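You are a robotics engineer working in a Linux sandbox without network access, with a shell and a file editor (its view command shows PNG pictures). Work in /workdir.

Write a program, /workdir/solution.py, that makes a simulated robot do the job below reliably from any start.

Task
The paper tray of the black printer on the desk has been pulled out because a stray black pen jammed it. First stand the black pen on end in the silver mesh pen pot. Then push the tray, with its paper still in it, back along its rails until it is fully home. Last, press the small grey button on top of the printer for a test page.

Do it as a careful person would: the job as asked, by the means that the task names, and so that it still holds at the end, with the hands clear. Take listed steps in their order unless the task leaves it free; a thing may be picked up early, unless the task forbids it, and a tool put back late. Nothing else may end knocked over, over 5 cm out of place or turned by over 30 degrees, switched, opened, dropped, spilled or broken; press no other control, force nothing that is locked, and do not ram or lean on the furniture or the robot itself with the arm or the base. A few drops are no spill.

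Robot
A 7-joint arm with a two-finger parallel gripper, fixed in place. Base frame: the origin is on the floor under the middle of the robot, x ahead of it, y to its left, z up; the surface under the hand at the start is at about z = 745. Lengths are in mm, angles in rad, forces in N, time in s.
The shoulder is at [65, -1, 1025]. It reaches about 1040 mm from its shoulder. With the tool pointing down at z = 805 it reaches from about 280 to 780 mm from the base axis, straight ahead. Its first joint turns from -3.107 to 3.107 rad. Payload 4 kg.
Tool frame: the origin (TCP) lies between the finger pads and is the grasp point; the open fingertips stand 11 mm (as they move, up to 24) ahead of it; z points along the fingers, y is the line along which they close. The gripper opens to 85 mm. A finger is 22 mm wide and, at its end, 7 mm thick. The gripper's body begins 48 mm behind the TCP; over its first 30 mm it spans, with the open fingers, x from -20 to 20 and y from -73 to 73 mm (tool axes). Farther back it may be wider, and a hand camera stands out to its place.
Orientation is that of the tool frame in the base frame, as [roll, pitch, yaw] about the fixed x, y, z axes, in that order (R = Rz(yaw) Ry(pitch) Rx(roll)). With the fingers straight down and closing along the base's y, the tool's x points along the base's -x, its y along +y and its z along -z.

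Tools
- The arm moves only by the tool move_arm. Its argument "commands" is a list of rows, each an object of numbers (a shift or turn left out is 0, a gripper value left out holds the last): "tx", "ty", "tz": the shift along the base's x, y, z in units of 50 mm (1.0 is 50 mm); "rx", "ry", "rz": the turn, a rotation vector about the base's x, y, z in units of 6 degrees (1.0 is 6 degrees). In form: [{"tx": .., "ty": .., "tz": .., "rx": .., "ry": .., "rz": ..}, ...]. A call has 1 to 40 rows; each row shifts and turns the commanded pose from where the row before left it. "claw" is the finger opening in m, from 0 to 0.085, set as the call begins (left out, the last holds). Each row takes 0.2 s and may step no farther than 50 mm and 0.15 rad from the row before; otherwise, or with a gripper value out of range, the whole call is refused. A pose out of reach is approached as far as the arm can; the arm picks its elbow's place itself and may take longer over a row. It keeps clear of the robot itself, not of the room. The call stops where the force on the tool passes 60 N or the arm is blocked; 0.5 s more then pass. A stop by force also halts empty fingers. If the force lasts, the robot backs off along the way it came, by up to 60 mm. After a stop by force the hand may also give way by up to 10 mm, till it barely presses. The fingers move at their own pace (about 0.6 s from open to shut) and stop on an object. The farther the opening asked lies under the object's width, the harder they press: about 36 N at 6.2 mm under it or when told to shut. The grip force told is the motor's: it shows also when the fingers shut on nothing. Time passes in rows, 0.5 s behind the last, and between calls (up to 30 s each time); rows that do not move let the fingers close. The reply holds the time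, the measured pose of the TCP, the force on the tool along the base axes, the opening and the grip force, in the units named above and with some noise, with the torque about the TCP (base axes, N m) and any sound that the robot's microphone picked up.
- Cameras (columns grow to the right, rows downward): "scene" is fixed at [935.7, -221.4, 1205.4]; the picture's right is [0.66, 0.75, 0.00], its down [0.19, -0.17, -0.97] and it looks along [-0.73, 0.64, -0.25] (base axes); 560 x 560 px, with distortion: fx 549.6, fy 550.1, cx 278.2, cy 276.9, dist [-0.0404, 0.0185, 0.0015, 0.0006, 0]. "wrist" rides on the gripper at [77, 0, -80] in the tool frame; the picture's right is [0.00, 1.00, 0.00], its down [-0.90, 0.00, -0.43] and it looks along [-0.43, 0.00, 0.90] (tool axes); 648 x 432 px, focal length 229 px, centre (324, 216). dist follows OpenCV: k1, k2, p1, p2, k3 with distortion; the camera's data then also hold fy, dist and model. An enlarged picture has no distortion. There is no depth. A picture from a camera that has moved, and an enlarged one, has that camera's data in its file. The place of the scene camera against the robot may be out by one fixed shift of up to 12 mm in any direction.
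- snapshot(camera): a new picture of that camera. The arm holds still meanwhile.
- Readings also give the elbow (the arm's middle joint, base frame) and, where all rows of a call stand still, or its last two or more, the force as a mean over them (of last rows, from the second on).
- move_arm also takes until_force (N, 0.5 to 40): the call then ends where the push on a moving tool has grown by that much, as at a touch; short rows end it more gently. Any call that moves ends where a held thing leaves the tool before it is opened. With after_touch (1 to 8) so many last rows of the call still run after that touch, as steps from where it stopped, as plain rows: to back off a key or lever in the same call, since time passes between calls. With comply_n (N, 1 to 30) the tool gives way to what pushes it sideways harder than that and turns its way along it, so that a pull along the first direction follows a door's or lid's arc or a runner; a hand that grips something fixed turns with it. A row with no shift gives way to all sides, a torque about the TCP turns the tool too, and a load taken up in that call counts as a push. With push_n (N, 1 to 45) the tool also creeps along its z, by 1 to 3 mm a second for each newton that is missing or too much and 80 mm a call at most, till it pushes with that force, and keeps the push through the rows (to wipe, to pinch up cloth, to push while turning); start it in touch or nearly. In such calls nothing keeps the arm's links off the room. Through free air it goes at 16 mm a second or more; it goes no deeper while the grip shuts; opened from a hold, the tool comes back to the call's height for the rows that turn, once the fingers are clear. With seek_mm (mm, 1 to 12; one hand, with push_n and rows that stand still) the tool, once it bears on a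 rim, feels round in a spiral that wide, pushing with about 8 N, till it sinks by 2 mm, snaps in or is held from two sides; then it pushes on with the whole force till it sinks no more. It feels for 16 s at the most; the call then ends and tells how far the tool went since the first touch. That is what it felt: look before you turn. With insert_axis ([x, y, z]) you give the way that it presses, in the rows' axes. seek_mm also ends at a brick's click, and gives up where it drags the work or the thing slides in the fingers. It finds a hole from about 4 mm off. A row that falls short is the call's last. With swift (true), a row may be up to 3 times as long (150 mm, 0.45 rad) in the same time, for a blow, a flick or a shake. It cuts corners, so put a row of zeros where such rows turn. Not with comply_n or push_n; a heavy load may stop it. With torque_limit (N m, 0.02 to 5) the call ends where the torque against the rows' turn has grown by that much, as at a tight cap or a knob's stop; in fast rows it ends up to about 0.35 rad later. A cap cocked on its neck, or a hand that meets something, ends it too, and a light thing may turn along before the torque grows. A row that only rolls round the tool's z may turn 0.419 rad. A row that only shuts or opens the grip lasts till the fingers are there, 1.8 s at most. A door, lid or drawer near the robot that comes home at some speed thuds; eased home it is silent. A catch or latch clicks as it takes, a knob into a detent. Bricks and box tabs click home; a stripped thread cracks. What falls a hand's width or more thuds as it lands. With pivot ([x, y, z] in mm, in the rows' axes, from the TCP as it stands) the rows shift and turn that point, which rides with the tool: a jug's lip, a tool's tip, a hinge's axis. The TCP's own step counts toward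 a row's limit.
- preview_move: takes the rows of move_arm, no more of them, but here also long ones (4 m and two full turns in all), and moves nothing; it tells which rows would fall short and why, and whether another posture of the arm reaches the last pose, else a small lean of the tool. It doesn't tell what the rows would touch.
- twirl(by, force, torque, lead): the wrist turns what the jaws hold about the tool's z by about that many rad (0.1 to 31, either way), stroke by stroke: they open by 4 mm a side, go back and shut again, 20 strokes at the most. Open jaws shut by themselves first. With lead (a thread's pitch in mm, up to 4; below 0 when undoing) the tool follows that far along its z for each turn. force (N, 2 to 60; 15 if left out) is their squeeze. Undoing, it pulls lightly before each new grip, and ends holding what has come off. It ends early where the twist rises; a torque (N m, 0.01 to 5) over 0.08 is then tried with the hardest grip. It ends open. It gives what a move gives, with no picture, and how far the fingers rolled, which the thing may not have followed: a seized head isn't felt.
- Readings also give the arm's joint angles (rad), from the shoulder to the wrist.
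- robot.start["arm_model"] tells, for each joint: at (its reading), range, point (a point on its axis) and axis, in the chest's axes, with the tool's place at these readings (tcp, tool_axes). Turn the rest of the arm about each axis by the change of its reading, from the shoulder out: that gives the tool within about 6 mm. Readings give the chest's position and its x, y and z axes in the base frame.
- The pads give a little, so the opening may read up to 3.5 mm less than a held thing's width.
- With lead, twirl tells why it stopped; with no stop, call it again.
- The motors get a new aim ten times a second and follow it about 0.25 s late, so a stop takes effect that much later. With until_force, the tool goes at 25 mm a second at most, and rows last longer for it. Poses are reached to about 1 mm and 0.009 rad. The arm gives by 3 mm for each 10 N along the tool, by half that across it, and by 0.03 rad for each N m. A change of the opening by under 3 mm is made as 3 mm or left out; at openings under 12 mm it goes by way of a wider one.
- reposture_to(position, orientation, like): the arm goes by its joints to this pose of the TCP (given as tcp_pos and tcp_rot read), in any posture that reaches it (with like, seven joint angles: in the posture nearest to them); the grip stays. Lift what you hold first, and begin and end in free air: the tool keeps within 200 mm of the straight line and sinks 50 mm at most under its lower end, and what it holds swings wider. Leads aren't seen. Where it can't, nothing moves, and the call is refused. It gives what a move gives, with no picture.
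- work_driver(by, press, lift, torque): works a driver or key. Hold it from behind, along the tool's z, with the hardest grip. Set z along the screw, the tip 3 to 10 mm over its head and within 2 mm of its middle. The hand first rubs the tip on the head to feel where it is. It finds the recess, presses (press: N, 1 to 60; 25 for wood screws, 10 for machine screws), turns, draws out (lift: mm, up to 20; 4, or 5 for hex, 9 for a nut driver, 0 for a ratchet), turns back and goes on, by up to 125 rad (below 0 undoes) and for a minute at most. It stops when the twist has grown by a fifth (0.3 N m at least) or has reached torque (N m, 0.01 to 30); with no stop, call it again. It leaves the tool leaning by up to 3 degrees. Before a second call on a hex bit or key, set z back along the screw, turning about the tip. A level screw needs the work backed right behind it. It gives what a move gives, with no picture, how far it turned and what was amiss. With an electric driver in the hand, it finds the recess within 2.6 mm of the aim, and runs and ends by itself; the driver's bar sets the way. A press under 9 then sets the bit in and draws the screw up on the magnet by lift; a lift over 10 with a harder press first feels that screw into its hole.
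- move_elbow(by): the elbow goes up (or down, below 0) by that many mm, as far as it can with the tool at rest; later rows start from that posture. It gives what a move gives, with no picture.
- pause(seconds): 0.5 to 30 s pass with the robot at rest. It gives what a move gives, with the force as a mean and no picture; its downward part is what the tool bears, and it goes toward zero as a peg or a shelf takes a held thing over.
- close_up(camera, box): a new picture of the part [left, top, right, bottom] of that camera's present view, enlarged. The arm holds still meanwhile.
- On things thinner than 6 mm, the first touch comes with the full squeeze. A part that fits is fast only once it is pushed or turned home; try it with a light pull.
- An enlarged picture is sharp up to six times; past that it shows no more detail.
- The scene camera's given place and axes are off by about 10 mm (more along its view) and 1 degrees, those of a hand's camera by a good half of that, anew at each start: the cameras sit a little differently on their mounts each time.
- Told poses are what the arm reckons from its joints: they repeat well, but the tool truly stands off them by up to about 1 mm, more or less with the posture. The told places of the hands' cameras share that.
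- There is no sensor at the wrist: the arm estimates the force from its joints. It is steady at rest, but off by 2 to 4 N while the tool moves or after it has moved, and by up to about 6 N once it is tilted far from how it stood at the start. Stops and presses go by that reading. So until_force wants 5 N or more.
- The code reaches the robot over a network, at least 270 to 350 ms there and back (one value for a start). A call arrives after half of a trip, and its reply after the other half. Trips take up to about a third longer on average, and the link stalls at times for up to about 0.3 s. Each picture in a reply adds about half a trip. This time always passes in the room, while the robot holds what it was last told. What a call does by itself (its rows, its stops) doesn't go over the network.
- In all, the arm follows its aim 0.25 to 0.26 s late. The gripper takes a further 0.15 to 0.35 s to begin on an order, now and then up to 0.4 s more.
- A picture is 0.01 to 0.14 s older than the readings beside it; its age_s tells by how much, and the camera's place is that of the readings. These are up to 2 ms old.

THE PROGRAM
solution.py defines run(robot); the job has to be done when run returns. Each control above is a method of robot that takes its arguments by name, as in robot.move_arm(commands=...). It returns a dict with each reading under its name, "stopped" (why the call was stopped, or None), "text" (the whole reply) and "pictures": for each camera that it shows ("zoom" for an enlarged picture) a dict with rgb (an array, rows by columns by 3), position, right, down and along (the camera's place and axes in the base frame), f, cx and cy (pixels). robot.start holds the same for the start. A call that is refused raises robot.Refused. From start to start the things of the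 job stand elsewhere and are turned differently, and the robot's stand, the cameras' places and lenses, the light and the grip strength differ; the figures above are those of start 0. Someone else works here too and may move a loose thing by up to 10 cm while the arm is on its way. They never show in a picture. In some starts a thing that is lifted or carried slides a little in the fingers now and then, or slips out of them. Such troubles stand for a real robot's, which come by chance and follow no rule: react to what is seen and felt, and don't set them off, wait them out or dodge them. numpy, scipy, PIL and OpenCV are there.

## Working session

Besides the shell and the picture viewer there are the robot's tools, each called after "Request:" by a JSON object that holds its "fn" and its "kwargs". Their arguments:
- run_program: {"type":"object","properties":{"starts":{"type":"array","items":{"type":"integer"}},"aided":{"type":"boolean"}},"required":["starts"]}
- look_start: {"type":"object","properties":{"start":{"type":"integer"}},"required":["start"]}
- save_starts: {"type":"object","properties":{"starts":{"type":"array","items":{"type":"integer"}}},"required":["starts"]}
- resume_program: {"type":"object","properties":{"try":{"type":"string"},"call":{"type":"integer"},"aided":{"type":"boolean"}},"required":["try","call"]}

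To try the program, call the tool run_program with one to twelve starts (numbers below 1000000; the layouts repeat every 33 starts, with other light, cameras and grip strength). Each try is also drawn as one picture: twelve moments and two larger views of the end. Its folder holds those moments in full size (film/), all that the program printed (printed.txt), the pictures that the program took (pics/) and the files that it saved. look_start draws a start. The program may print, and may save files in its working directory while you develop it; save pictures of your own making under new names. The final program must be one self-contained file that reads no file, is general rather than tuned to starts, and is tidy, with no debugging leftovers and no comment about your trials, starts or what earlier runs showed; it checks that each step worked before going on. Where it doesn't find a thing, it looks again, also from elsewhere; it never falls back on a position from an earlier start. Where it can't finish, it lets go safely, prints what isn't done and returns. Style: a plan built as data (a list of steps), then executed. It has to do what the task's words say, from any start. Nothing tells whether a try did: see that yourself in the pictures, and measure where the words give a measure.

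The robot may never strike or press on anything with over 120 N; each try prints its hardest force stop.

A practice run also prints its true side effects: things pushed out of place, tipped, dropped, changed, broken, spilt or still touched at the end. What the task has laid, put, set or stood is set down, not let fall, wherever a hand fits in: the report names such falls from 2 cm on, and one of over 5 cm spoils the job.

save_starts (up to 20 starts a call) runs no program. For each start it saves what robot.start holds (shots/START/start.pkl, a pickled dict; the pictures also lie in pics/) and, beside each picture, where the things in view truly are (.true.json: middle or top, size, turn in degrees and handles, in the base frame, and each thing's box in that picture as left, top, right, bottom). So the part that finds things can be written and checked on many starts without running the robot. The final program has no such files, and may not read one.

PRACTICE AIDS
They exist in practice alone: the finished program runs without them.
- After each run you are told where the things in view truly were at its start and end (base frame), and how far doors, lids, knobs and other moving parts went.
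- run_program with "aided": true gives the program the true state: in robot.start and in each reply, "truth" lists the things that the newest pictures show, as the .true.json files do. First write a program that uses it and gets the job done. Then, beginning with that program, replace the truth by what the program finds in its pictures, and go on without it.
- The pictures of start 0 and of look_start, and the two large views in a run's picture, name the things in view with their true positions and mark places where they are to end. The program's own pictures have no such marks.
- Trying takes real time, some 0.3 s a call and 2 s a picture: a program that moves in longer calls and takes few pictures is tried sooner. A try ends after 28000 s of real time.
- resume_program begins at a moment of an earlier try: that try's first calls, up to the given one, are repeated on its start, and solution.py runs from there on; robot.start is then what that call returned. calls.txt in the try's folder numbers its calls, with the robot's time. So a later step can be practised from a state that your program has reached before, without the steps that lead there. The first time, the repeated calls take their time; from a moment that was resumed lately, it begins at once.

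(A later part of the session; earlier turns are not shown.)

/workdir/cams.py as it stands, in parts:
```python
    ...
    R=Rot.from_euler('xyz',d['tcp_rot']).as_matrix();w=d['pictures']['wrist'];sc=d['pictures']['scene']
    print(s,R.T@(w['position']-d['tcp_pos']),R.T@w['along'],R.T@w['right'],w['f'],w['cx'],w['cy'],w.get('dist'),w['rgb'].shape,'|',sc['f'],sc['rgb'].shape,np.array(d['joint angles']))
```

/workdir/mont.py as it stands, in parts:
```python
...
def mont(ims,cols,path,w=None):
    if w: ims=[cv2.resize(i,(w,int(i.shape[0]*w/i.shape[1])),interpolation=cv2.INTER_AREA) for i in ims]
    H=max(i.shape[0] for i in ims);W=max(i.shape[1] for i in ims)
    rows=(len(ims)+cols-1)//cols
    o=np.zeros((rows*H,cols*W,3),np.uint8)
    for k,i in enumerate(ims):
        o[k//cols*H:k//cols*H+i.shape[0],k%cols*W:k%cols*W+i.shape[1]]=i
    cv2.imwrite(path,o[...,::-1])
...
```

View /workdir/my/a.png

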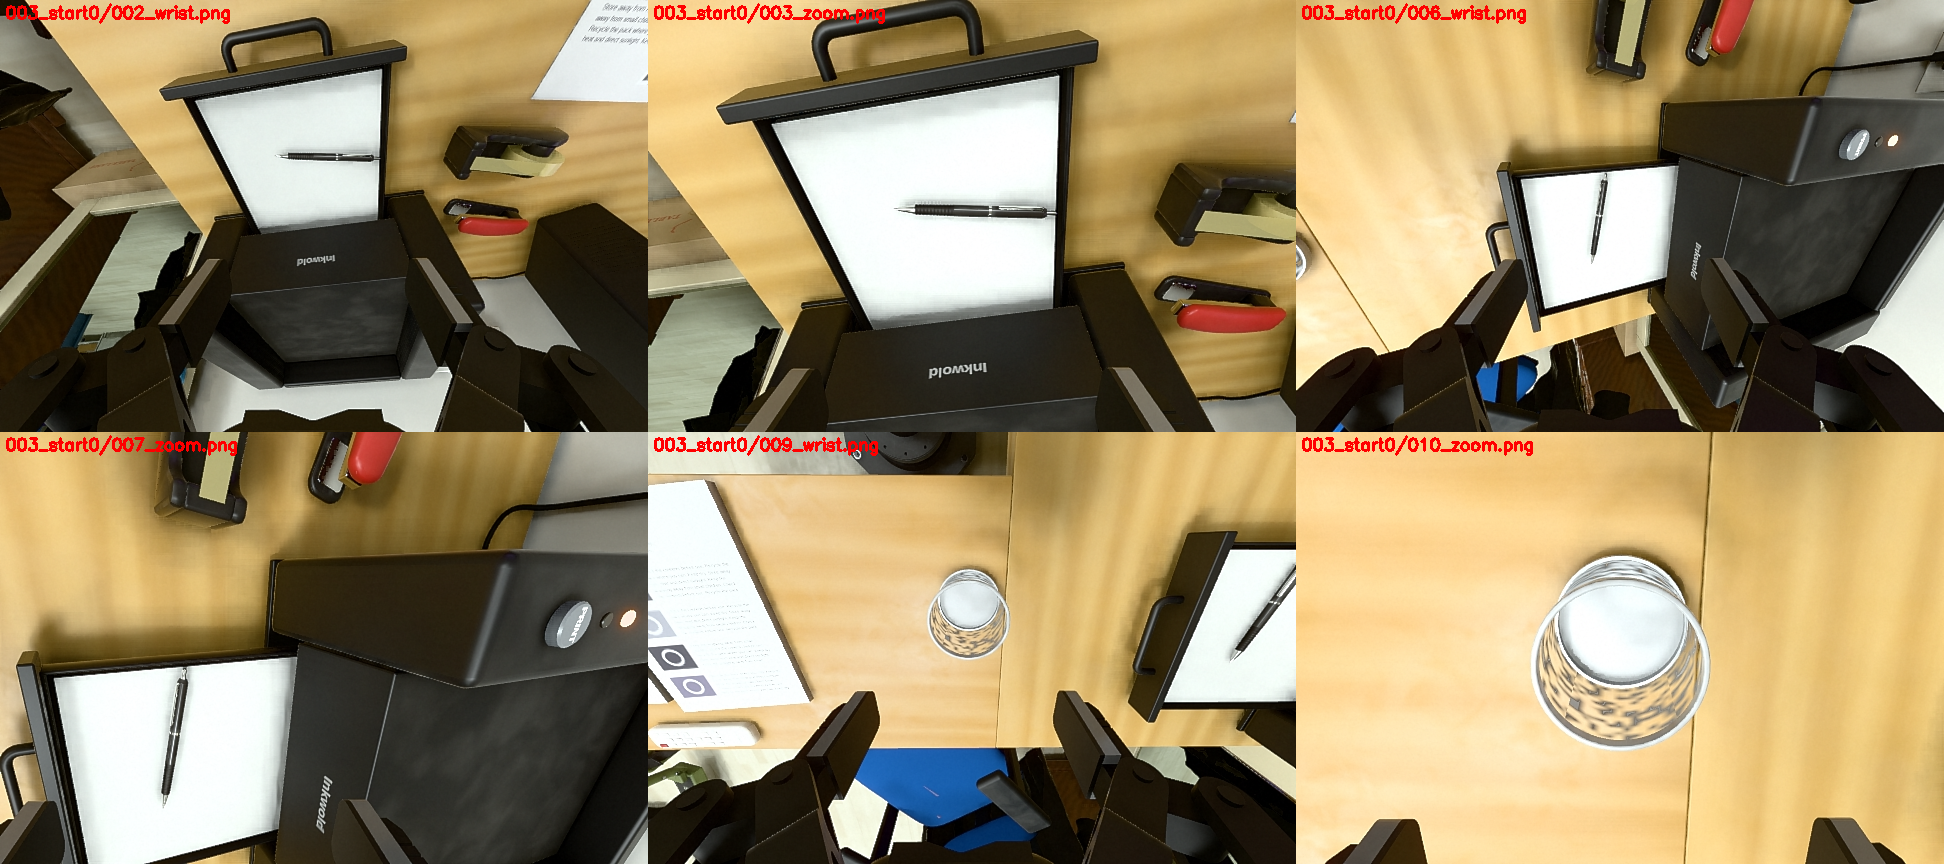

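View /workdir/my/b.png

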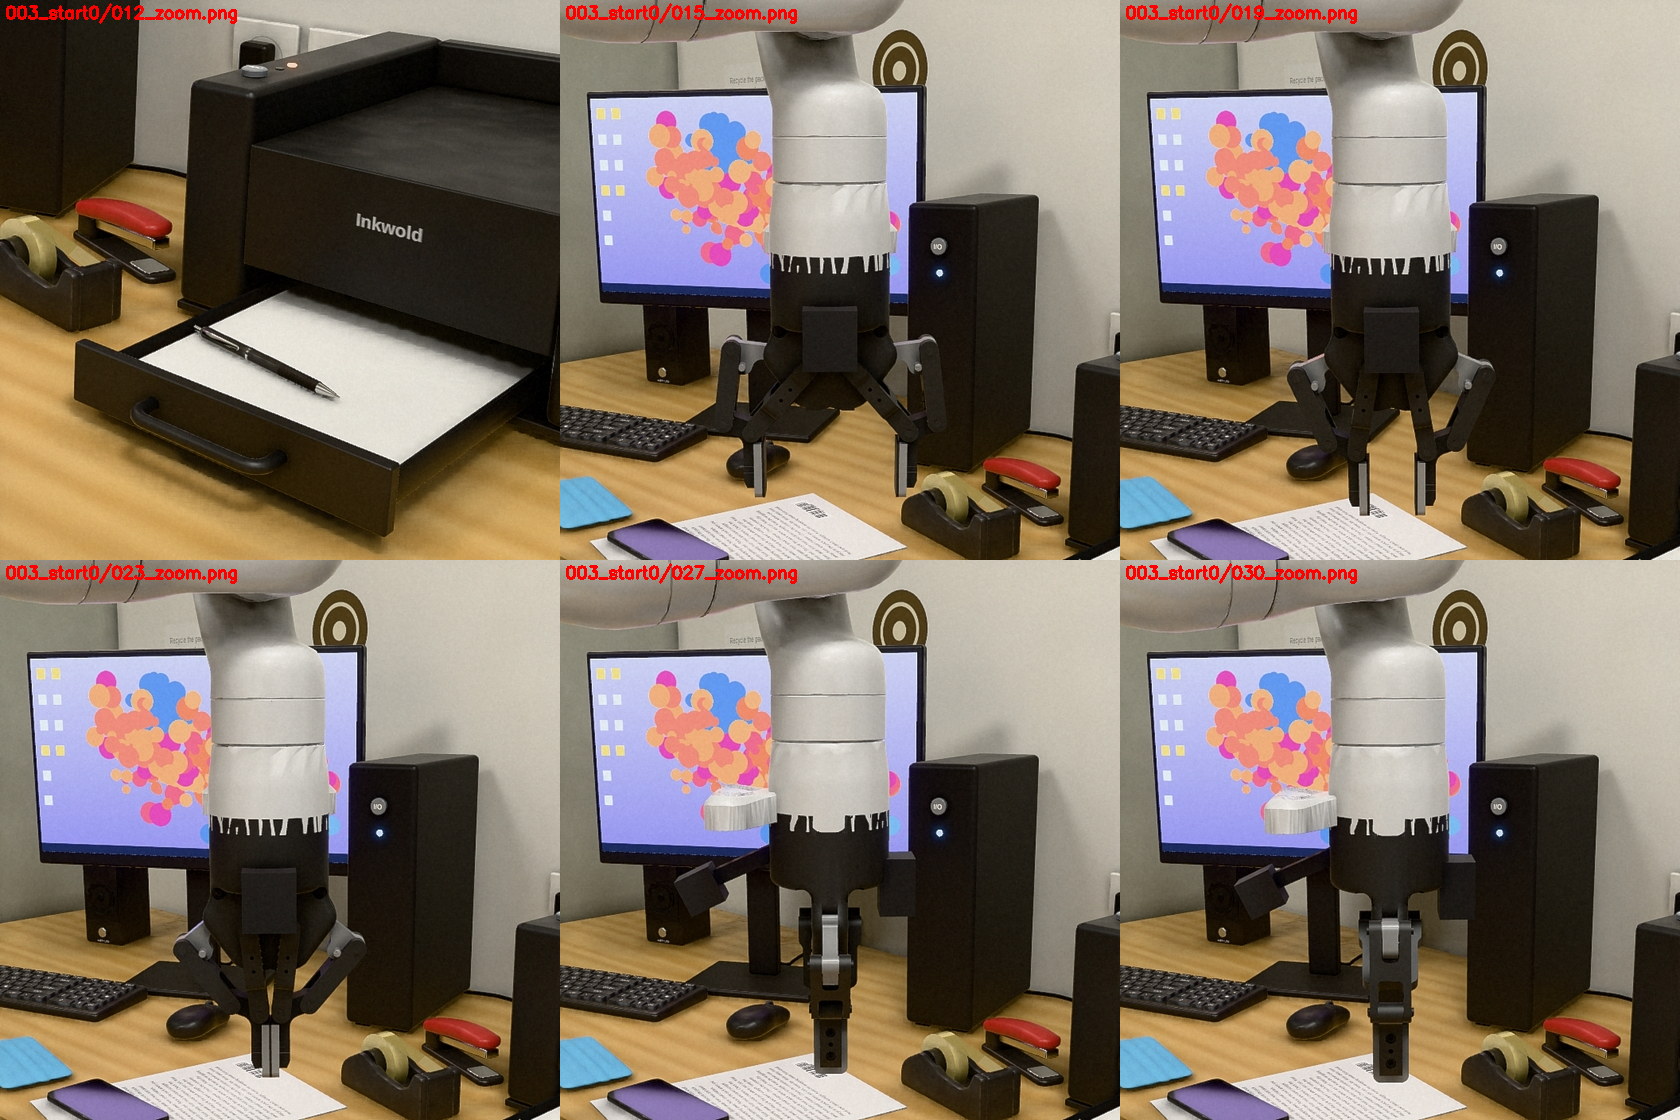

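```bash
cd /workdir; cat > geo.py <<'E'
import numpy as np,cv2,json,pickle
from scipy.spatial.transform import Rotation as Rot
def load(f):
    p=json.load(open(f[:-4]+'.json')); p['rgb']=cv2.imread(f)[...,::-1].copy()
    for k in('position','right','down','along'):p[k]=np.array(p[k],float)
    return p
def proj(p,X):
    d=np.asarray(X,float)-p['position'];z=d@p['along'];x=d@p['right']/z;y=d@p['down']/z
    if 'dist' in p:
        k1,k2,p1,p2,k3=p['dist'];r=x*x+y*y;g=1+k1*r+k2*r*r+k3*r**3
        x,y=x*g+2*p1*x*y+p2*(r+2*x*x),y*g+p1*(r+2*y*y)+2*p2*x*y
    return np.stack([p['f']*x+p['cx'],p.get('fy',p['f'])*y+p['cy']],-1)
def plane(p,o,a,b,ar,br,s=2,grid=20,gam=.6):
    A,B=np.meshgrid(np.arange(ar[0],ar[1],1/s),np.arange(br[0],br[1],1/s))
    X=np.array(o)+A[...,None]*np.array(a)+B[...,None]*np.array(b)
    uv=proj(p,X).astype('f4');im=cv2.remap(p['rgb'],uv[...,0],uv[...,1],cv2.INTER_CUBIC)
    im=(255*(im/255.)**gam).astype('u1')
    if grid:
      ov=im.copy()
      for v in range(-(-ar[0]//grid)*grid,ar[1],grid):
        x=int((v-ar[0])*s);cv2.line(ov,(x,0),(x,im.shape[0]),(0,255,0),1)
      for v in range(-(-br[0]//grid)*grid,br[1],grid):
        y=int((v-br[0])*s);cv2.line(ov,(0,y),(im.shape[1],y),(0,255,0),1)
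      im=cv2.addWeighted(im,.7,ov,.3,0)
      for v in range(-(-ar[0]//grid)*grid,ar[1],grid):cv2.putText(im,str(v),(int((v-ar[0])*s),10),0,.35,(255,0,0))
      for v in range(-(-br[0]//grid)*grid,br[1],grid):cv2.putText(im,str(v),(0,int((v-br[0])*s)),0,.35,(255,0,0))
    return im
E
cat > t1.py <<'E'
from geo import *;from mont import mont
P='runs/003_start0/pics/'
ims=[]
for f,az,ax in(('015',139,1),('019',139,1),('023',139,1),('027',229,0)):
    R=Rot.from_euler('xyz',[np.pi,0,np.radians(az)]).as_matrix()
    ims.append(plane(load(P+f+'_zoom.png'),[450,200,980],R[:,ax],R[:,2],(-110,110),(-240,50),s=2.2))
mont(ims,4,'my/a.png')
E
python3 t1.py
```

```text
(no output)
```

View /workdir/my/a.png

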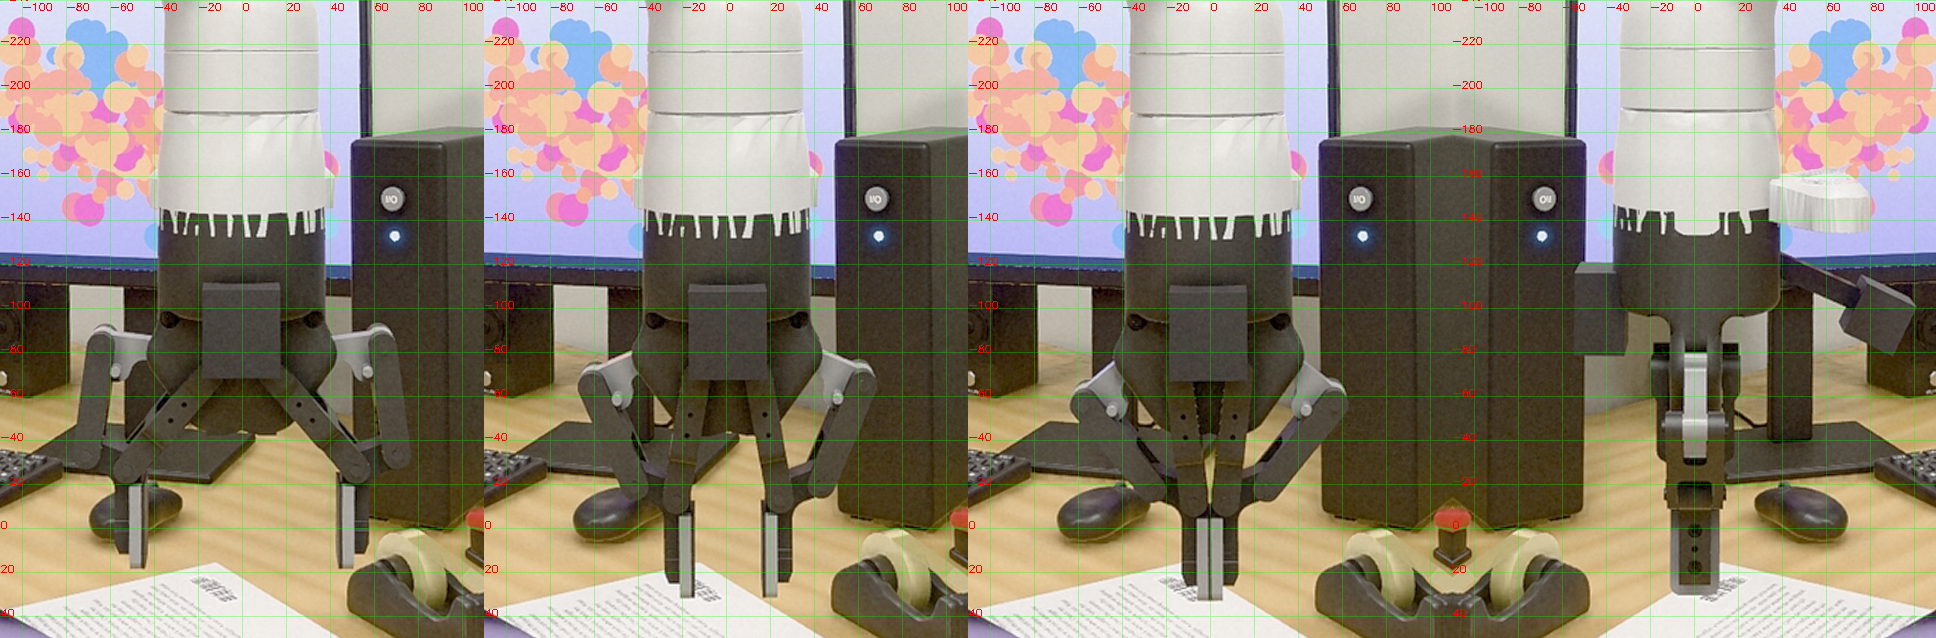

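```bash
cd /workdir; cat > t2.py <<'E'
from geo import *;from mont import mont
np.set_printoptions(precision=1,suppress=True)
P='runs/003_start0/pics/'
a,b,c,s,w=load(P+'003_zoom.png'),load(P+'007_zoom.png'),load(P+'009_wrist.png'),load(P+'012_zoom.png'),load(P+'006_wrist.png')
def tri(obs):
    M=np.zeros((3,3));v=np.zeros(3);L=[]
    for p,(x,y) in obs:
        d=p['along']+p['right']*(x-p['cx'])/p['f']+p['down']*(y-p['cy'])/p['f'];d/=np.linalg.norm(d)
        N=np.eye(3)-np.outer(d,d);M+=N;v+=N@p['position'];L.append((N,p['position']))
    X=np.linalg.solve(M,v);return X,[round(np.linalg.norm(N@(X-o)),1) for N,o in L]
print('paper front left',tri([(a,(1058-648,77)),(b,(54,678-432)),(s,(140,359))]))
print('paper front right',tri([(a,(773-648,125)),(w,(1543-1296,307))]))
print('plate top left',tri([(a,(1097-648,38)),(b,(21,655-432)),(s,(75,344))]))
print('plate top right',tri([(a,(718-648,108)),(c,(1152-648,720-432)),(s,(392,468))]))
print('pen tip',tri([(a,(896-648,210)),(b,(164,807-432)),(s,(339,399))]))
print('button',tri([(b,(572,623-432)),(s,(254,69))]))
print('led',tri([(b,(628,618-432)),(s,(292,65))]))
print('face top left',tri([(b,(398,671-432)),(s,(253,149))]))
print('face bottom left',tri([(b,(299,645-432)),(s,(244,266)),(a,(1081-648,308))]))
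print('pillar top front',tri([(b,(466,683-432)),(s,(255,97))]))
print('pillar top front out',tri([(b,(510,553-432)),(s,(192,83))]))
ims=[plane(p,[490,429,z],[1,0,0],[0,1,0],(-220,220),(-30,340),s=1.5) for p,z in((a,782),(b,782),(a,803),(b,968))]
ims+=[plane(s,[490,429+250,0],[1,0,0],[0,0,-1],(-220,220),(-1000,-720),s=1.5),plane(s,[490,429+38,0],[1,0,0],[0,0,-1],(-220,220),(-1000,-720),s=1.5)]
mont(ims,3,'my/a.png')
E
python3 t2.py
```

```text
paper front left (array([391.9, 478.6, 784.5]), [np.float64(6.4), np.float64(12.3), np.float64(18.2)])
paper front right (array([598.2, 471.4, 778.4]), [np.float64(3.6), np.float64(3.6)])
plate top left (array([365. , 455.6, 794.3]), [np.float64(3.2), np.float64(5.4), np.float64(5.5)])
plate top right (array([615.1, 459.5, 803.5]), [np.float64(6.9), np.float64(8.0), np.float64(3.4)])
pen tip (array([529.2, 555.5, 780.3]), [np.float64(1.2), np.float64(2.2), np.float64(1.2)])
button (array([328.3, 736.6, 960.1]), [np.float64(1.4), np.float64(1.4)])
led (array([328.7, 797.6, 955.4]), [np.float64(2.0), np.float64(2.0)])
face top left (array([363.8, 688.5, 903.7]), [np.float64(1.3), np.float64(1.3)])
face bottom left (array([364.8, 683.8, 801.5]), [np.float64(2.6), np.float64(2.6), np.float64(4.8)])
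pillar top front (array([359.9, 691. , 947.6]), [np.float64(0.7), np.float64(0.7)])
pillar top front out (array([296.1, 691.4, 948.1]), [np.float64(0.7), np.float64(0.7)])
```

View /workdir/my/a.png

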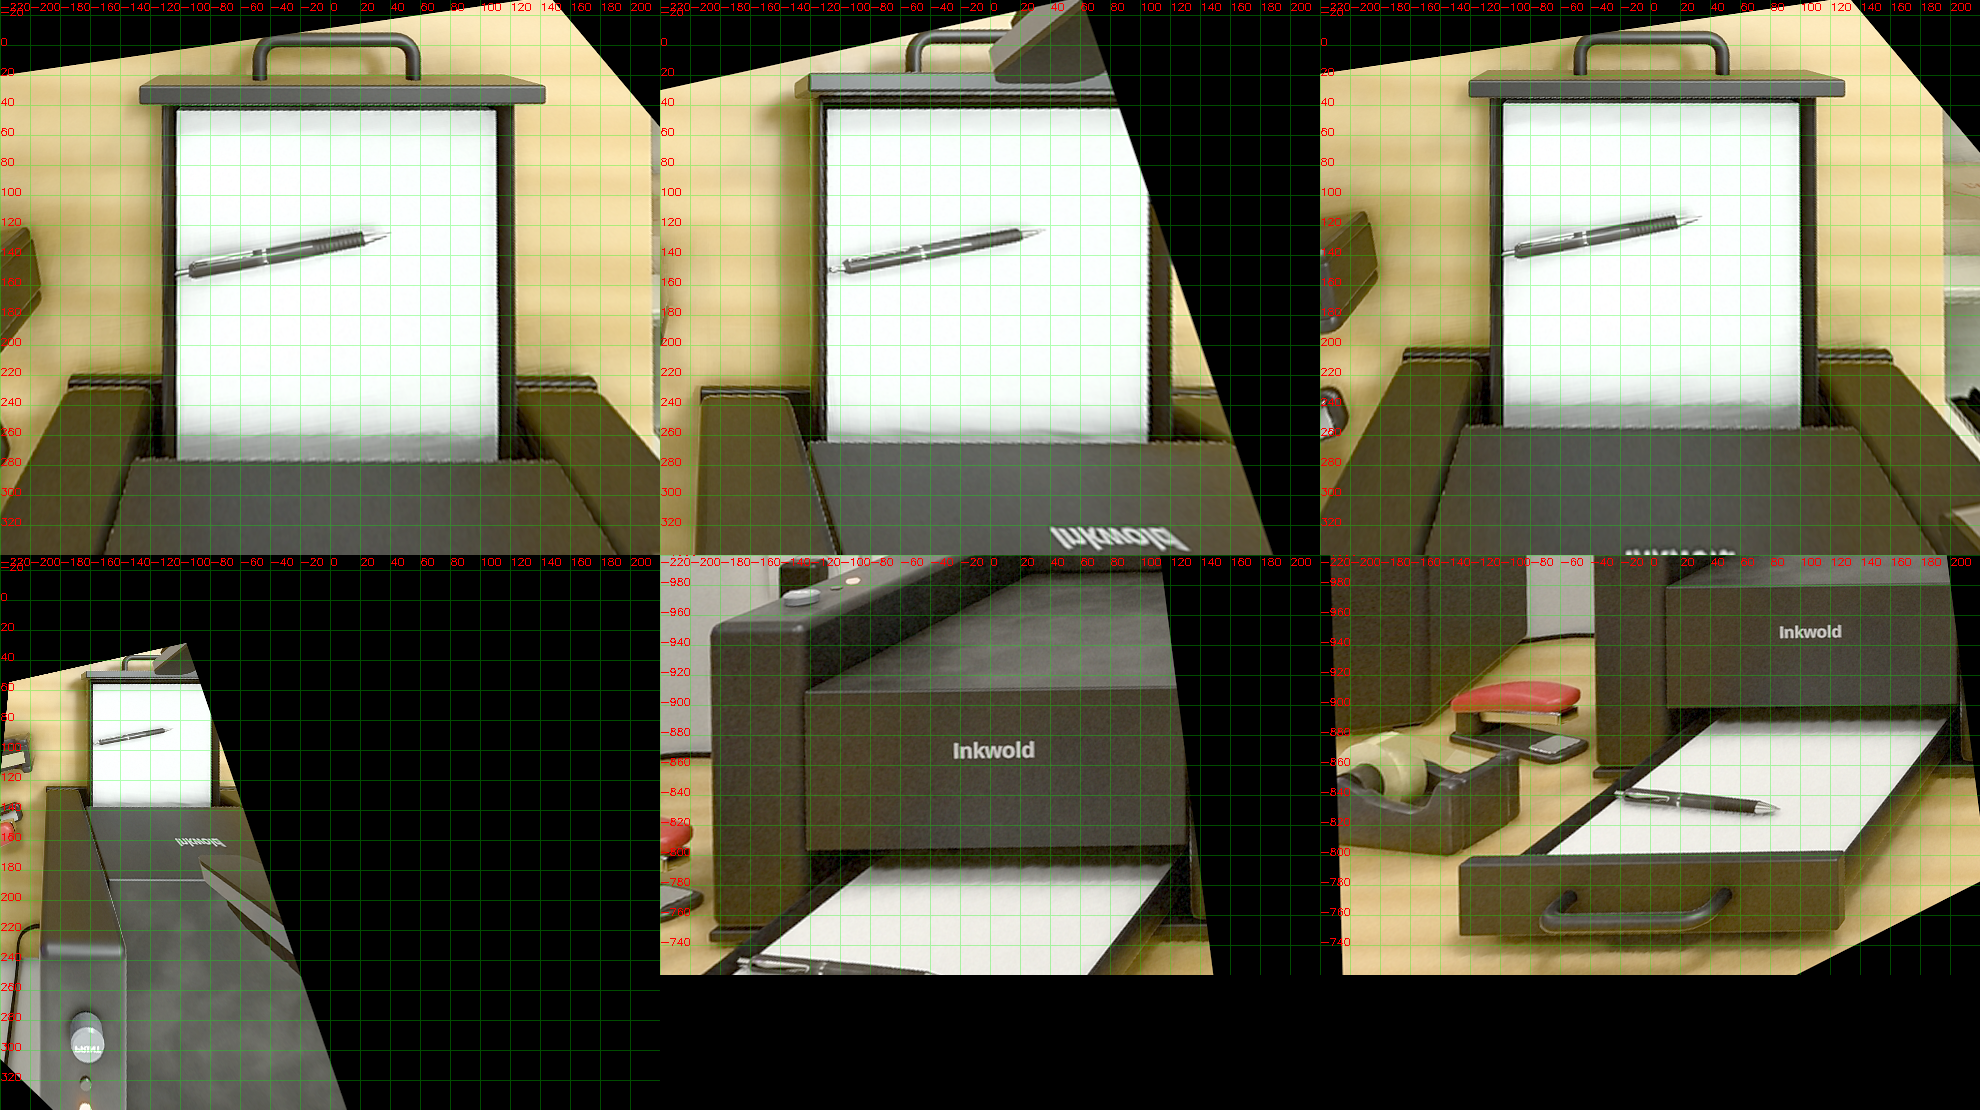

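```bash
cd /workdir; mkdir -p dev; cat > dev/a_base.py <<'E'
"""Stand the stray pen in the pen pot, push the paper tray home and press the print button.

Lengths are in mm, angles in rad and forces in N. Things on the printer are given in the
tray frame: its origin lies on the floor under the middle of the paper's front edge, with
x to the right, y into the printer and z up.
"""
import itertools
from collections import namedtuple

import cv2
import numpy as np
from scipy.optimize import least_squares
from scipy.spatial.transform import Rotation

UP = np.array([0.0, 0.0, 1.0])

# Dimensions of the things.
DESK_Z = 745.0
PAPER_Z, PAPER_HALF = DESK_Z + 37.0, 105.0
WALL_Z, WALL_INNER, WALL_OUTER = DESK_Z + 47.0, 108.0, 116.0
PLATE_Z, PLATE_HALF, PLATE_FRONT, PLATE_BACK = DESK_Z + 57.0, 125.0, -14.0, -3.0
HANDLE_Z, HANDLE_HALF, HANDLE_FRONT = DESK_Z + 40.0, 56.0, -46.5
SLOT_Z, BODY_Z, PILLAR_Z = DESK_Z + 58.0, DESK_Z + 163.0, DESK_Z + 215.0
PRINTER_HALF, PRINTER_DEPTH = 190.0, 380.0
BUTTON_X, BUTTON_BEHIND, BUTTON_Z, BUTTON_RADIUS = -157.0, 46.0, DESK_Z + 223.0, 11.0
PEN_LENGTH, BARREL_LENGTH, PEN_RADIUS = 142.0, 114.0, 5.0
POT_RADIUS, POT_FLOOR_Z, POT_RIM_Z = 40.0, DESK_Z + 4.0, DESK_Z + 98.0

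# Dimensions of the hand, in the tool frame.
TIP, PAD_HALF, PAD_THICK = 24.0, 11.0, 7.0
CAMERA_AT = np.array([77.0, 0.0, -81.0])
OPEN = 85.0

SAFE_Z = PILLAR_Z + 65.0


class Failure(Exception):
    """A step did not work; it may be tried again."""


# ---------------------------------------------------------------- geometry

Pose = namedtuple("Pose", "p R")


def unit(v):
    return v / np.linalg.norm(v, axis=-1, keepdims=True)


def turn(axis, angle):
    return Rotation.from_rotvec(unit(np.asarray(axis, float)) * angle).as_matrix()


def heading(angle):
    return np.array([np.cos(angle), np.sin(angle), 0.0])


def level(v):
    return np.array([v[0], v[1], 0.0])


def at_height(p, z):
    return np.array([p[0], p[1], z])


def shifted(pose, by):
    return Pose(pose.p + by, pose.R)


def leaning(towards, pitch, roll=0.0):
    """Tool axes with x along the level direction `towards`, the fingers tipped that way by pitch."""
    upright = np.column_stack([towards, np.cross(-UP, towards), -UP])
    return upright @ turn([1, 0, 0], roll) @ turn([0, 1, 0], -pitch).T


class Tray:
    """The tray frame, and the distance `face` from its origin to the printer's face."""

    def __init__(self, x, y, yaw, face):
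        self.values = np.array([x, y, yaw, face], float)
        self.origin, self.face = np.array([x, y, 0.0]), face
        self.right, self.inward = heading(yaw), heading(yaw + np.pi / 2)
        self.axes = np.column_stack([self.right, self.inward, UP])

    def world(self, local):
        return np.asarray(local, float) @ self.axes.T + self.origin

    def local(self, world):
        return (np.asarray(world, float) - self.origin) @ self.axes

    def pushed(self, by):
        x, y, _ = self.origin + by * self.inward
        return Tray(x, y, self.values[2], self.face - by)

    def boxes(self):
        """The tray's walls and the printer as (low corner, high corner), standing on the desk."""
        back = self.face + PRINTER_DEPTH
        spans = [(-HANDLE_HALF, HANDLE_HALF, HANDLE_FRONT, PLATE_FRONT, HANDLE_Z + 5),
                 (-PLATE_HALF, PLATE_HALF, PLATE_FRONT, PLATE_BACK, PLATE_Z),
                 (-WALL_OUTER, -WALL_INNER, PLATE_BACK, self.face, WALL_Z),
                 (WALL_INNER, WALL_OUTER, PLATE_BACK, self.face, WALL_Z),
                 (-PRINTER_HALF, PRINTER_HALF, self.face, back, BODY_Z),
                 (-PRINTER_HALF, -PLATE_HALF, self.face, back, PILLAR_Z),
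                 (PLATE_HALF, PRINTER_HALF, self.face, back, PILLAR_Z)]
        return [(np.array([x0, y0, DESK_Z]), np.array([x1, y1, z])) for x0, x1, y0, y1, z in spans]

    def distance(self, points):
        """Distance of each point from the walls and the printer; negative inside."""
        local = self.local(points)
        nearest = np.full(local.shape[:-1], np.inf)
        for low, high in self.boxes():
            out = np.maximum(low - local, local - high)
            outside = np.linalg.norm(np.maximum(out, 0), axis=-1)
            nearest = np.minimum(nearest, outside + np.minimum(out.max(axis=-1), 0))
        return nearest


def pot_distance(pot, points, top=POT_RIM_Z):
    """Distance of each point from the pot, taken as a solid cylinder."""
    out = np.stack([np.linalg.norm(points[..., :2] - pot[:2], axis=-1) - POT_RADIUS, points[..., 2] - top], -1)
    return np.linalg.norm(np.maximum(out, 0), axis=-1) + np.minimum(out.max(axis=-1), 0)


def box_edges(xs, ys, zs, spacing):
    grids = [np.linspace(a, b, int(abs(b - a) / spacing) + 2) for a, b in (xs, ys, zs)]
    index = np.array(list(itertools.product(*(range(len(g)) for g in grids))))
    on_edge = ((index == 0) | (index == [len(g) - 1 for g in grids])).sum(axis=1) >= 2
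    return np.column_stack([g[index[on_edge, i]] for i, g in enumerate(grids)])


def finger_points(opening):
    """Points on both fingers, in the tool frame."""
    half = opening / 2
    one = np.vstack([box_edges((-PAD_HALF, PAD_HALF), (half, half + PAD_THICK), (-13, TIP), 6),
                     box_edges((-7, 7), (half + PAD_THICK, half + 13), (-20, TIP - 7), 8)])
    return np.vstack([one, one * [1, -1, 1]])


def body_points(opening):
    """Points on the finger links, the gripper's body, the cameras and the wrist, in the tool frame."""
    half = opening / 2
    around = np.linspace(0, 2 * np.pi, 16, endpoint=False)
    rings = [np.column_stack([r * np.cos(around), r * np.sin(around), np.full(16, z)])
             for z, r in ((-100, 38), (-130, 38), (-160, 38), (-200, 38), (-250, 42), (-300, 50))]
    return np.vstack(rings + [box_edges((-14, 14), (-half - 30, half + 30), (-40, -18), 20),
                              box_edges((-20, 20), (-half - 13, half + 13), (-90, -22), 25),
                              box_edges((-14, 14), (-67, 67), (-88, -58), 25),
                              box_edges((-56, -33), (-18, 18), (-127, -85), 25),
                              box_edges((62, 98), (-20, 20), (-122, -85), 25),
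                              box_edges((35, 79), (-46, 46), (-168, -142), 25)])


def placed(pose, points):
    return points @ pose.R.T + pose.p


# ---------------------------------------------------------------- the arm

class Arm:
    """Moves the tool along smooth paths that keep the last joint within its range."""

    def __init__(self, robot):
        self.robot, self.state = robot, robot.start
        model = robot.start["arm_model"]
        joints = np.array(model["point"])
        self.shoulder = np.array(robot.start["chest position"]) + at_height(joints[0], joints[1][2])
        self.upper = np.linalg.norm(joints[3] - joints[1])
        self.fore = np.linalg.norm(joints[5] - joints[3])
        self.hand = np.linalg.norm(model["tcp"] - joints[5])

    @property
    def pose(self):
        return Pose(np.array(self.state["tcp_pos"], float),
                    Rotation.from_euler("xyz", self.state["tcp_rot"]).as_matrix())

    @property
    def width(self):
        return self.state["width"]

    def outward(self, p):
        return unit(level(p - self.shoulder))

    def forearm(self, p, z):
        """The forearm's direction with the elbow up, and the wrist's distance from the shoulder."""
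        span = p - self.hand * z - self.shoulder
        reach = np.linalg.norm(span)
        along = span / reach
        cosine = np.clip((reach ** 2 + self.fore ** 2 - self.upper ** 2) / (2 * reach * self.fore), -1, 1)
        return cosine * along - np.sqrt(1 - cosine ** 2) * unit(UP - along[2] * along), reach

    def spun(self, p, z, spin):
        """The pose with the tool along z and the last joint at spin."""
        forearm, _ = self.forearm(p, z)
        x = turn(-z, spin) @ unit(forearm - (forearm @ z) * z)
        return Pose(p, np.column_stack([x, np.cross(z, x), z]))

    def spin(self, pose):
        zero = self.spun(pose.p, pose.R[:, 2], 0.0).R
        return np.arctan2(-pose.R[:, 0] @ zero[:, 1], pose.R[:, 0] @ zero[:, 0])

    def ease(self, pose):
        """How far the pose is from the limits of the arm: below 0 out of reach, 1 at ease."""
        forearm, reach = self.forearm(pose.p, pose.R[:, 2])
        bend = np.arccos(np.clip(forearm @ pose.R[:, 2], -1, 1))
        return min(1.0, (self.upper + self.fore - 10 - reach) / 30, (reach - 290) / 80,
                   (1.98 - bend) / 0.25, (bend - 0.2) / 0.25, (2.95 - abs(self.spin(pose))) / 0.3)

    def path(self, start, spin, goal, step):
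        """Poses along a straight line, with the tool's axis and the last joint turning evenly."""
        z0, z1 = start.R[:, 2], goal.R[:, 2]
        spin_to = self.spin(goal)
        angle = np.arccos(np.clip(z0 @ z1, -1, 1)) + abs(spin_to - spin)
        count = int(np.ceil(max(np.linalg.norm(goal.p - start.p) / step, angle / (step / 350), 1)))
        shares = np.linspace(0, 1, count + 1)[1:]
        return [self.spun(start.p + s * (goal.p - start.p), unit(z0 + s * (z1 - z0)), spin + s * (spin_to - spin))
                for s in shares]

    def present_spin(self):
        spin = self.spin(self.pose)
        return spin + 2 * np.pi * np.round((self.state["joint angles"][6] - spin) / (2 * np.pi))

    def follow(self, poses, **options):
        """Run through the poses; returns False if a call ended early."""
        rows = []
        for a, b in zip([self.pose] + poses, poses):
            shift, twist = b.p - a.p, Rotation.from_matrix(b.R @ a.R.T).as_rotvec()
            parts = int(max(np.linalg.norm(shift) / 48, np.linalg.norm(twist) / 0.14)) + 1
            values = np.concatenate([shift / 50, twist / np.radians(6)]) / parts
            rows += [dict(zip(("tx", "ty", "tz", "rx", "ry", "rz"), values.tolist()))] * parts
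        for first in range(0, len(rows), 40):
            self.state = self.robot.move_arm(commands=rows[first:first + 40], **options)
            LOG(self, rows[first:first + 40], options)
            if self.state["stopped"]:
                return False
        return True

    def go(self, *goals, step=35.0, **options):
        """Move through free air by way of the goals, and check the arrival."""
        poses, start, spin = [], self.pose, self.present_spin()
        for goal in goals:
            poses += self.path(start, spin, goal, step)
            start, spin = goal, self.spin(goal)
        if not self.follow(poses, **options):
            raise Failure(f"the arm was stopped ({self.state['stopped']})")
        if not self.is_at(goals[-1], 4.0, 0.04):
            raise Failure("the arm could not reach its goal")

    def is_at(self, goal, mm, rad):
        pose = self.pose
        twist = Rotation.from_matrix(goal.R @ pose.R.T).magnitude()
        return np.linalg.norm(goal.p - pose.p) < mm and twist < rad

    def feel(self, shift, force, step, **options):
        """Shift the tool until it pushes with the force; returns whether it did."""
        start = self.pose
        count = int(np.ceil(np.linalg.norm(shift) / step))
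        poses = [shifted(start, shift * (i + 1) / count) for i in range(count)]
        return not self.follow(poses, until_force=force, **options)

    def grip(self, opening):
        self.state = self.robot.move_arm(commands=[{}] * 4, claw=opening / 1000)
        LOG(self, [], {'claw': opening})

E
cat > dev/log.py <<'E'

import pickle, re
SHOTS = []
def LOG(arm, rows, options):
    s = arm.state
    extra = {k: v for k, v in s.items() if k not in ('text','time','tcp_pos','tcp_rot','ft_force','wrist_torque','width','finger_force','joint angles','elbow','chest position','chest axes','pictures','truth',"joints allow a turn about the tool's z of") and v is not None}
    print(f"  t={s['time']} n={len(rows)} {options} p={s['tcp_pos']} F={s['ft_force']} w={s['width']} g={s['finger_force']} q={np.round(s['joint angles'],2).tolist()} ez={s['elbow'][2]:.0f} spin={arm.spin(arm.pose):.2f} {extra}")
def KEEP(name, arm, reply, **more):
    pic = dict(next(iter(reply['pictures'].values())))
    pic['rgb'] = cv2.imencode('.png', pic['rgb'])[1]
    SHOTS.append(dict(name=name, pic=pic, pose=tuple(arm.pose), width=arm.width, truth=reply.get('truth'), **more))
    pickle.dump(SHOTS, open('shots.pkl', 'wb'))
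E
cat > dev/aided.py <<'E'

Grasp = namedtuple("Grasp", "pose opening foot along cost")

def truth(arm, name, camera='scene'):
    for cam in (camera, 'wrist'):
        r = arm.robot.snapshot(camera=cam)
        for t in r['truth']:
            if t['name'] == name: return t
    raise Failure('no ' + name)

def view_pose(arm, target, distance, lean, spin):
    out = arm.outward(target)
    z = unit(np.tan(lean) * out - UP)
    p = target - distance * z
    for _ in range(4):
        pose = arm.spun(p, z, spin)
        p = target - pose.R @ (CAMERA_AT + distance * unit(np.array([-0.12, 0, 1])))
    return arm.spun(p, z, spin)

def grasps(arm, tray, centre, axis, floor):
    out = []
    for sign, pitch, roll, offset, opening in itertools.product((1, -1), np.radians([45, 35, 25, 15]), np.radians([0, -5, 5, -10, 10]), (45, 38, 30, 22), (28, 20)):
        along = sign * axis
        R = leaning(along, pitch, roll)
        drop = np.linalg.solve(np.array([R[:, 0], R[:, 1], R[:, 2]]).T, UP)
        grip = centre - offset * along
        corner = np.array([-PAD_HALF, 0, TIP])
        fingers = finger_points(opening)
        down = R @ np.array([-np.sin(pitch), 0, np.cos(pitch)])
        p = grip - R @ corner
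        low = (p + fingers @ R.T)[:, 2].min()
        p = p + down * (low - floor - 0.5) / -down[2]
        pose = Pose(p, R)
        ease = min(arm.ease(pose), arm.ease(shifted(pose, 100 * UP)))
        if ease < 0: continue
        f = tray.distance(placed(pose, fingers)).min()
        b = tray.distance(placed(pose, body_points(opening))).min()
        if f < 2.5 or b < 6: continue
        cost = (1 - ease) * 2 + abs(np.degrees(pitch) - 33) / 15 + abs(np.degrees(roll)) / 5 + (45 - offset) / 12 + (28 - opening) / 8 + max(0, 8 - f) / 3 + max(0, 18 - b) / 6
        out.append((cost, Grasp(pose, opening, R.T @ (centre + PEN_LENGTH / 2 * along - p), R.T @ along, cost), (sign, round(np.degrees(pitch)), round(np.degrees(roll)), offset, opening, round(ease,2), round(f,1), round(b,1))))
    out.sort(key=lambda c: c[0])
    return out

def over_pot(arm, tray, pot, g):
    best = None
    for az in np.radians(np.arange(0, 360, 10)):
        h = heading(az); lean = np.radians(10)
        d = np.sin(lean) * h - np.cos(lean) * UP
        y = np.cross(-UP, h)
        R = np.column_stack([d, y, np.cross(d, y)]) @ np.column_stack([g.along, [0, 1, 0], np.cross(g.along, [0, 1, 0])]).T
        pose = Pose(at_height(pot, POT_FLOOR_Z) - R @ g.foot, R)
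        ease = min(arm.ease(pose), arm.ease(shifted(pose, 130 * UP)))
        clear = tray.distance(placed(pose, body_points(12))).min()
        cost = 4 * (1 - ease) + abs(arm.spin(pose) - arm.spin(g.pose)) + max(0, 60 - clear) / 10
        if ease > 0 and (best is None or cost < best[0]): best = cost, pose, (np.degrees(az), ease, clear, pot_distance(pot, placed(pose, np.vstack([body_points(30), finger_points(30)]))).min())
    return best

def run(robot):
    arm = Arm(robot)
    T = {t['name']: t for t in robot.start['truth']}
    t = T['laser printer paper tray']; inward = -np.array(t['axis'])
    o = np.array(t['handles'][0]) + 42 * inward
    tray = Tray(o[0], o[1], np.arctan2(inward[1], inward[0]) - np.pi / 2, 208)
    mid = tray.world([0, 95, PAPER_Z])
    s = np.sign(arm.present_spin())
    snap = lambda n, c='wrist': KEEP(n, arm, robot.snapshot(camera=c))
    for i, (dist, lean, spin) in enumerate(((400, 0.3, s * 1.6), (330, 0.25, 0.0), (340, 0.25, -s * 1.5))):
        v = view_pose(arm, mid, dist, lean, spin); print('view', v.p.round(), round(arm.ease(v), 2))
        arm.go(v); snap(f'tray{i}')
    pen = truth(arm, 'pen', 'wrist')
    G = grasps(arm, tray, np.array(pen['centre']), heading(np.radians(pen['yaw'])), PAPER_Z)
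    print('grasps', len(G), [(round(c, 1), i) for c, _, i in G[:2]])
    g = G[0][1]
    arm.go(shifted(g.pose, 190 * UP), shifted(g.pose, 60 * UP), claw=g.opening / 1000)
    snap('hover'); print(SHOTS[-1]['truth'][0])
    arm.go(shifted(g.pose, 8 * UP), step=20)
    print('touch', arm.feel(-14 * UP, 5, 1), (arm.pose.p - g.pose.p).round(1))
    arm.follow([shifted(arm.pose, 1.5 * UP)])
    arm.grip(0)
    arm.go(shifted(arm.pose, 8 * UP), shifted(arm.pose, 12 * UP - 12 * tray.inward), shifted(arm.pose, 70 * UP - 20 * tray.inward), step=10)
    snap('held'); print(SHOTS[-1]['truth'][0])
    pot = np.array(truth(arm, 'pen pot')['centre'])
    _, place, info = over_pot(arm, tray, pot, g); print('pot', info)
    arm.go(Pose(at_height((arm.pose.p + place.p) / 2, 930), arm.pose.R), step=20)
    snap('carry'); print(SHOTS[-1]['truth'][0])
    arm.go(shifted(place, 120 * UP), step=20)
    snap('overpot'); print(SHOTS[-1]['truth'][:2]); snap('overpot_s', 'scene')
    arm.go(shifted(place, 15 * UP), step=10)
    print('touch', arm.feel(-30 * UP, 5, 1), (arm.pose.p - place.p).round(1))
    snap('inpot'); print(SHOTS[-1]['truth'][:2])
    arm.follow([shifted(arm.pose, 1.5 * UP)])
    arm.grip(32)
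    arm.go(shifted(arm.pose, -40 * arm.pose.R[:, 2] + 20 * UP), shifted(arm.pose, -40 * arm.pose.R[:, 2] + 110 * UP), step=15)
    arm.go(view_pose(arm, at_height(pot, 820), 270, 0.1, arm.spin(arm.pose)), claw=0.085)
    snap('stood'); print(SHOTS[-1]['truth'][:2])
    def push_pose(y, pitch):
        R = leaning(-tray.inward, -pitch)
        return Pose(tray.world([0, y, HANDLE_Z]) - R @ np.array([-PAD_HALF, 0, TIP - 11]), R)
    a = push_pose(HANDLE_FRONT - 12, 0.1)
    arm.go(Pose(at_height(a.p, 990), a.R), a, claw=0.0)
    print('touch', arm.feel(20 * tray.inward, 5, 1.5), tray.local(arm.pose.p - a.p + tray.origin).round(1))
    for y, pitch in ((20, .2), (80, .3), (140, .38)):
        print(arm.follow(arm.path(arm.pose, arm.present_spin(), push_pose(y, pitch), 5), until_force=35))
    for k in range(12):
        hit = arm.feel(4 * tray.inward, 35, 1)
        print(tray.local(placed(arm.pose, np.array([-PAD_HALF, 0, TIP - 11]))).round(1), np.dot(arm.state['ft_force'], tray.inward))
        if hit or abs(np.dot(arm.state['ft_force'], tray.inward)) > 35: break
    print(arm.state['text'])
    arm.go(shifted(arm.pose, -40 * tray.inward), shifted(arm.pose, -80 * tray.inward + 230 * UP))
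    arm.grip(85); snap('home'); snap('home_s', 'scene')
    b = tray.world([BUTTON_X, tray.face + BUTTON_BEHIND, BUTTON_Z])
    v = view_pose(arm, b, 200, 0.6, 0); print(v.p, arm.ease(v))
    arm.go(v); snap('button')
    out = arm.outward(b)
    for pitch in np.radians([10, 15, 20, 25, 30, 35, 40, 45]):
        R = leaning(out, pitch)
        press = Pose(b - R @ np.array([-PAD_HALF, 0, TIP]) , R)
        if arm.ease(shifted(press, 30 * UP)) > 0.3: break
    print('pitch', np.degrees(pitch))
    arm.go(shifted(press, 30 * UP), shifted(press, 5 * UP), claw=0.0)
    for k in range(12):
        hit = arm.feel(-1.5 * UP, 30, 0.75)
        print((arm.pose.p - press.p).round(1))
        if arm.state['ft_force'][2] > 20: break
    print(arm.state['text'])
    arm.go(v, claw=0.085); snap('pressed'); snap('pressed_s', 'scene')
E
cat dev/a_base.py dev/log.py dev/aided.py > solution.py
python3 - <<'E'
import solution as S, numpy as np, pickle, json
print(S.leaning(np.array([1.,0,0]),.5).round(2))
for s in range(33):
    d=pickle.load(open(f'shots/{s}/start.pkl','rb'))
    T={}
    for c in('scene','wrist'):
        for t in json.load(open(f'shots/{s}/pics/000_{c}.true.json'))['things']: T[t['name']]=t
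    class R: start=d
    arm=S.Arm(R)
    t = T['laser printer paper tray']; inward = -np.array(t['axis'])
    o = np.array(t['handles'][0]) + 42 * inward
    tray = S.Tray(o[0], o[1], np.arctan2(inward[1], inward[0]) - np.pi / 2, 208)
    pen=T['pen']
    G = S.grasps(arm, tray, np.array(pen['centre']), S.heading(np.radians(pen['yaw'])), S.PAPER_Z)
    f=lambda t:' '.join('%g'%round(float(x),1) for x in t)
    o=S.over_pot(arm,tray,np.array(T['pen pot']['centre']),G[0][1]) if G else None
    print(s,'spin %.2f %.2f'%(arm.present_spin(),d['joint angles'][6]),len(G),G and (round(float(G[0][0]),1),f(G[0][2])),o and f(o[2]))
E
```

```text
[[ 0.88  0.    0.48]
 [ 0.   -1.    0.  ]
 [ 0.48  0.   -0.88]]
0 spin 1.84 1.85 160 (0.1, '1 35 0 45 28 1 15.1 23') 290 1 239 3.9
1 spin 1.92 1.93 112 (1.7, '-1 25 5 45 28 1 59.8 17.1') 320 1 226.2 1.8
2 spin 2.30 2.32 189 (0.7, '-1 25 0 45 28 1 14.9 17.3') 110 1 98.4 1.4
3 spin 1.87 1.87 160 (0.1, '-1 35 0 45 28 1 56 42.7') 130 1 143.5 3.9
4 spin 1.65 1.65 171 (0.6, '1 35 0 45 28 0.8 40.5 42.7') 310 1 228.8 3.9
5 spin 3.14 2.37 152 (0.2, '1 35 0 45 28 1 46.1 34.5') 30 1 129.2 3.9
6 spin -2.31 -2.27 102 (1.2, '1 15 0 45 28 1 17.4 20.3') 180 1 254.3 -0.5
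7 spin -2.19 -2.18 188 (0.1, '1 35 0 45 28 1 66.2 35.2') 200 1 239 3.9
8 spin -1.82 -1.81 148 (0.6, '1 25 0 45 28 1 53.9 43.8') 10 1 93.9 1.4
9 spin 1.75 1.75 14 (4.4, '1 15 -5 45 28 0 7.5 18.1') 120 1 88.5 -0.2
10 spin 1.81 1.84 91 (1.8, '1 35 -5 38 28 0.9 9 25.5') 130 1 139.2 -2.7
11 spin 2.64 2.52 0 [] None
12 spin 1.86 1.87 170 (0.7, '1 25 0 45 28 0.9 48.7 45.6') 310 1 230 1.4
13 spin 1.47 1.42 160 (0.1, '1 35 0 45 28 1 41.7 28.4') 130 1 143.5 3.9
14 spin 2.71 2.56 128 (0.2, '1 35 0 45 28 0.9 65.5 54.2') 130 1 143.5 3.9
15 spin 2.08 2.08 96 (1.2, '-1 15 0 45 28 1 12.8 20.3') 280 1 248.3 -0.5
16 spin 3.20 2.61 160 (0.3, '1 35 0 45 28 0.9 39 39.9') 30 1 129.2 3.9
17 spin 3.00 2.46 160 (0.1, '-1 35 0 45 28 1 73.2 51.7') 290 1 239 3.9
18 spin -2.13 -2.09 0 [] None
19 spin 1.71 1.72 96 (1.2, '1 35 0 38 28 0.8 8.3 22.1') 120 1 124.8 -3
20 spin 3.09 2.52 160 (0.1, '-1 35 0 45 28 1 44.8 28.4') 190 1 244.6 3.9
21 spin -2.29 -2.25 107 (1.1, '1 35 -5 45 28 1 61.1 42.5') 30 1 128.4 4.2
22 spin 2.68 2.68 160 (0.1, '1 35 0 45 28 1 68.4 44') 130 1 143.5 3.9
23 spin 2.75 2.62 160 (0.1, '-1 35 0 45 28 1 26.1 22.9') 140 1 161.4 3.9
24 spin 2.78 2.40 16 (3.4, '1 35 10 45 28 1 27.7 10.3') 310 1 231.5 4.5
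25 spin 1.65 1.67 163 (1.1, '-1 25 0 45 28 0.7 24.7 27.3') 110 1 98.4 1.4
26 spin -2.42 -2.39 62 (3.0, '1 25 10 45 28 1 49.3 15.1') 210 1 238.4 2.1
27 spin 2.10 2.10 18 (3.7, '-1 15 -10 45 28 0.8 60.6 42.4') 120 1 88.1 0.1
28 spin 2.87 2.52 99 (1.2, '-1 15 0 45 28 1 22.4 23.2') 120 1 88.8 -0.5
29 spin 1.26 1.13 143 (1.8, '1 15 0 38 28 1 8.1 20.4') 310 1 228.3 -7.4
30 spin 2.87 2.58 157 (0.5, '1 25 0 45 28 1 22.3 20.6') 110 1 98.4 1.4
31 spin 1.88 1.89 225 (0.6, '-1 25 0 45 28 1 11.3 17.3') 110 1 98.4 1.4
32 spin 2.45 2.44 182 (0.2, '-1 35 0 45 28 0.9 48.3 45.1') 310 1 228.8 3.9
```

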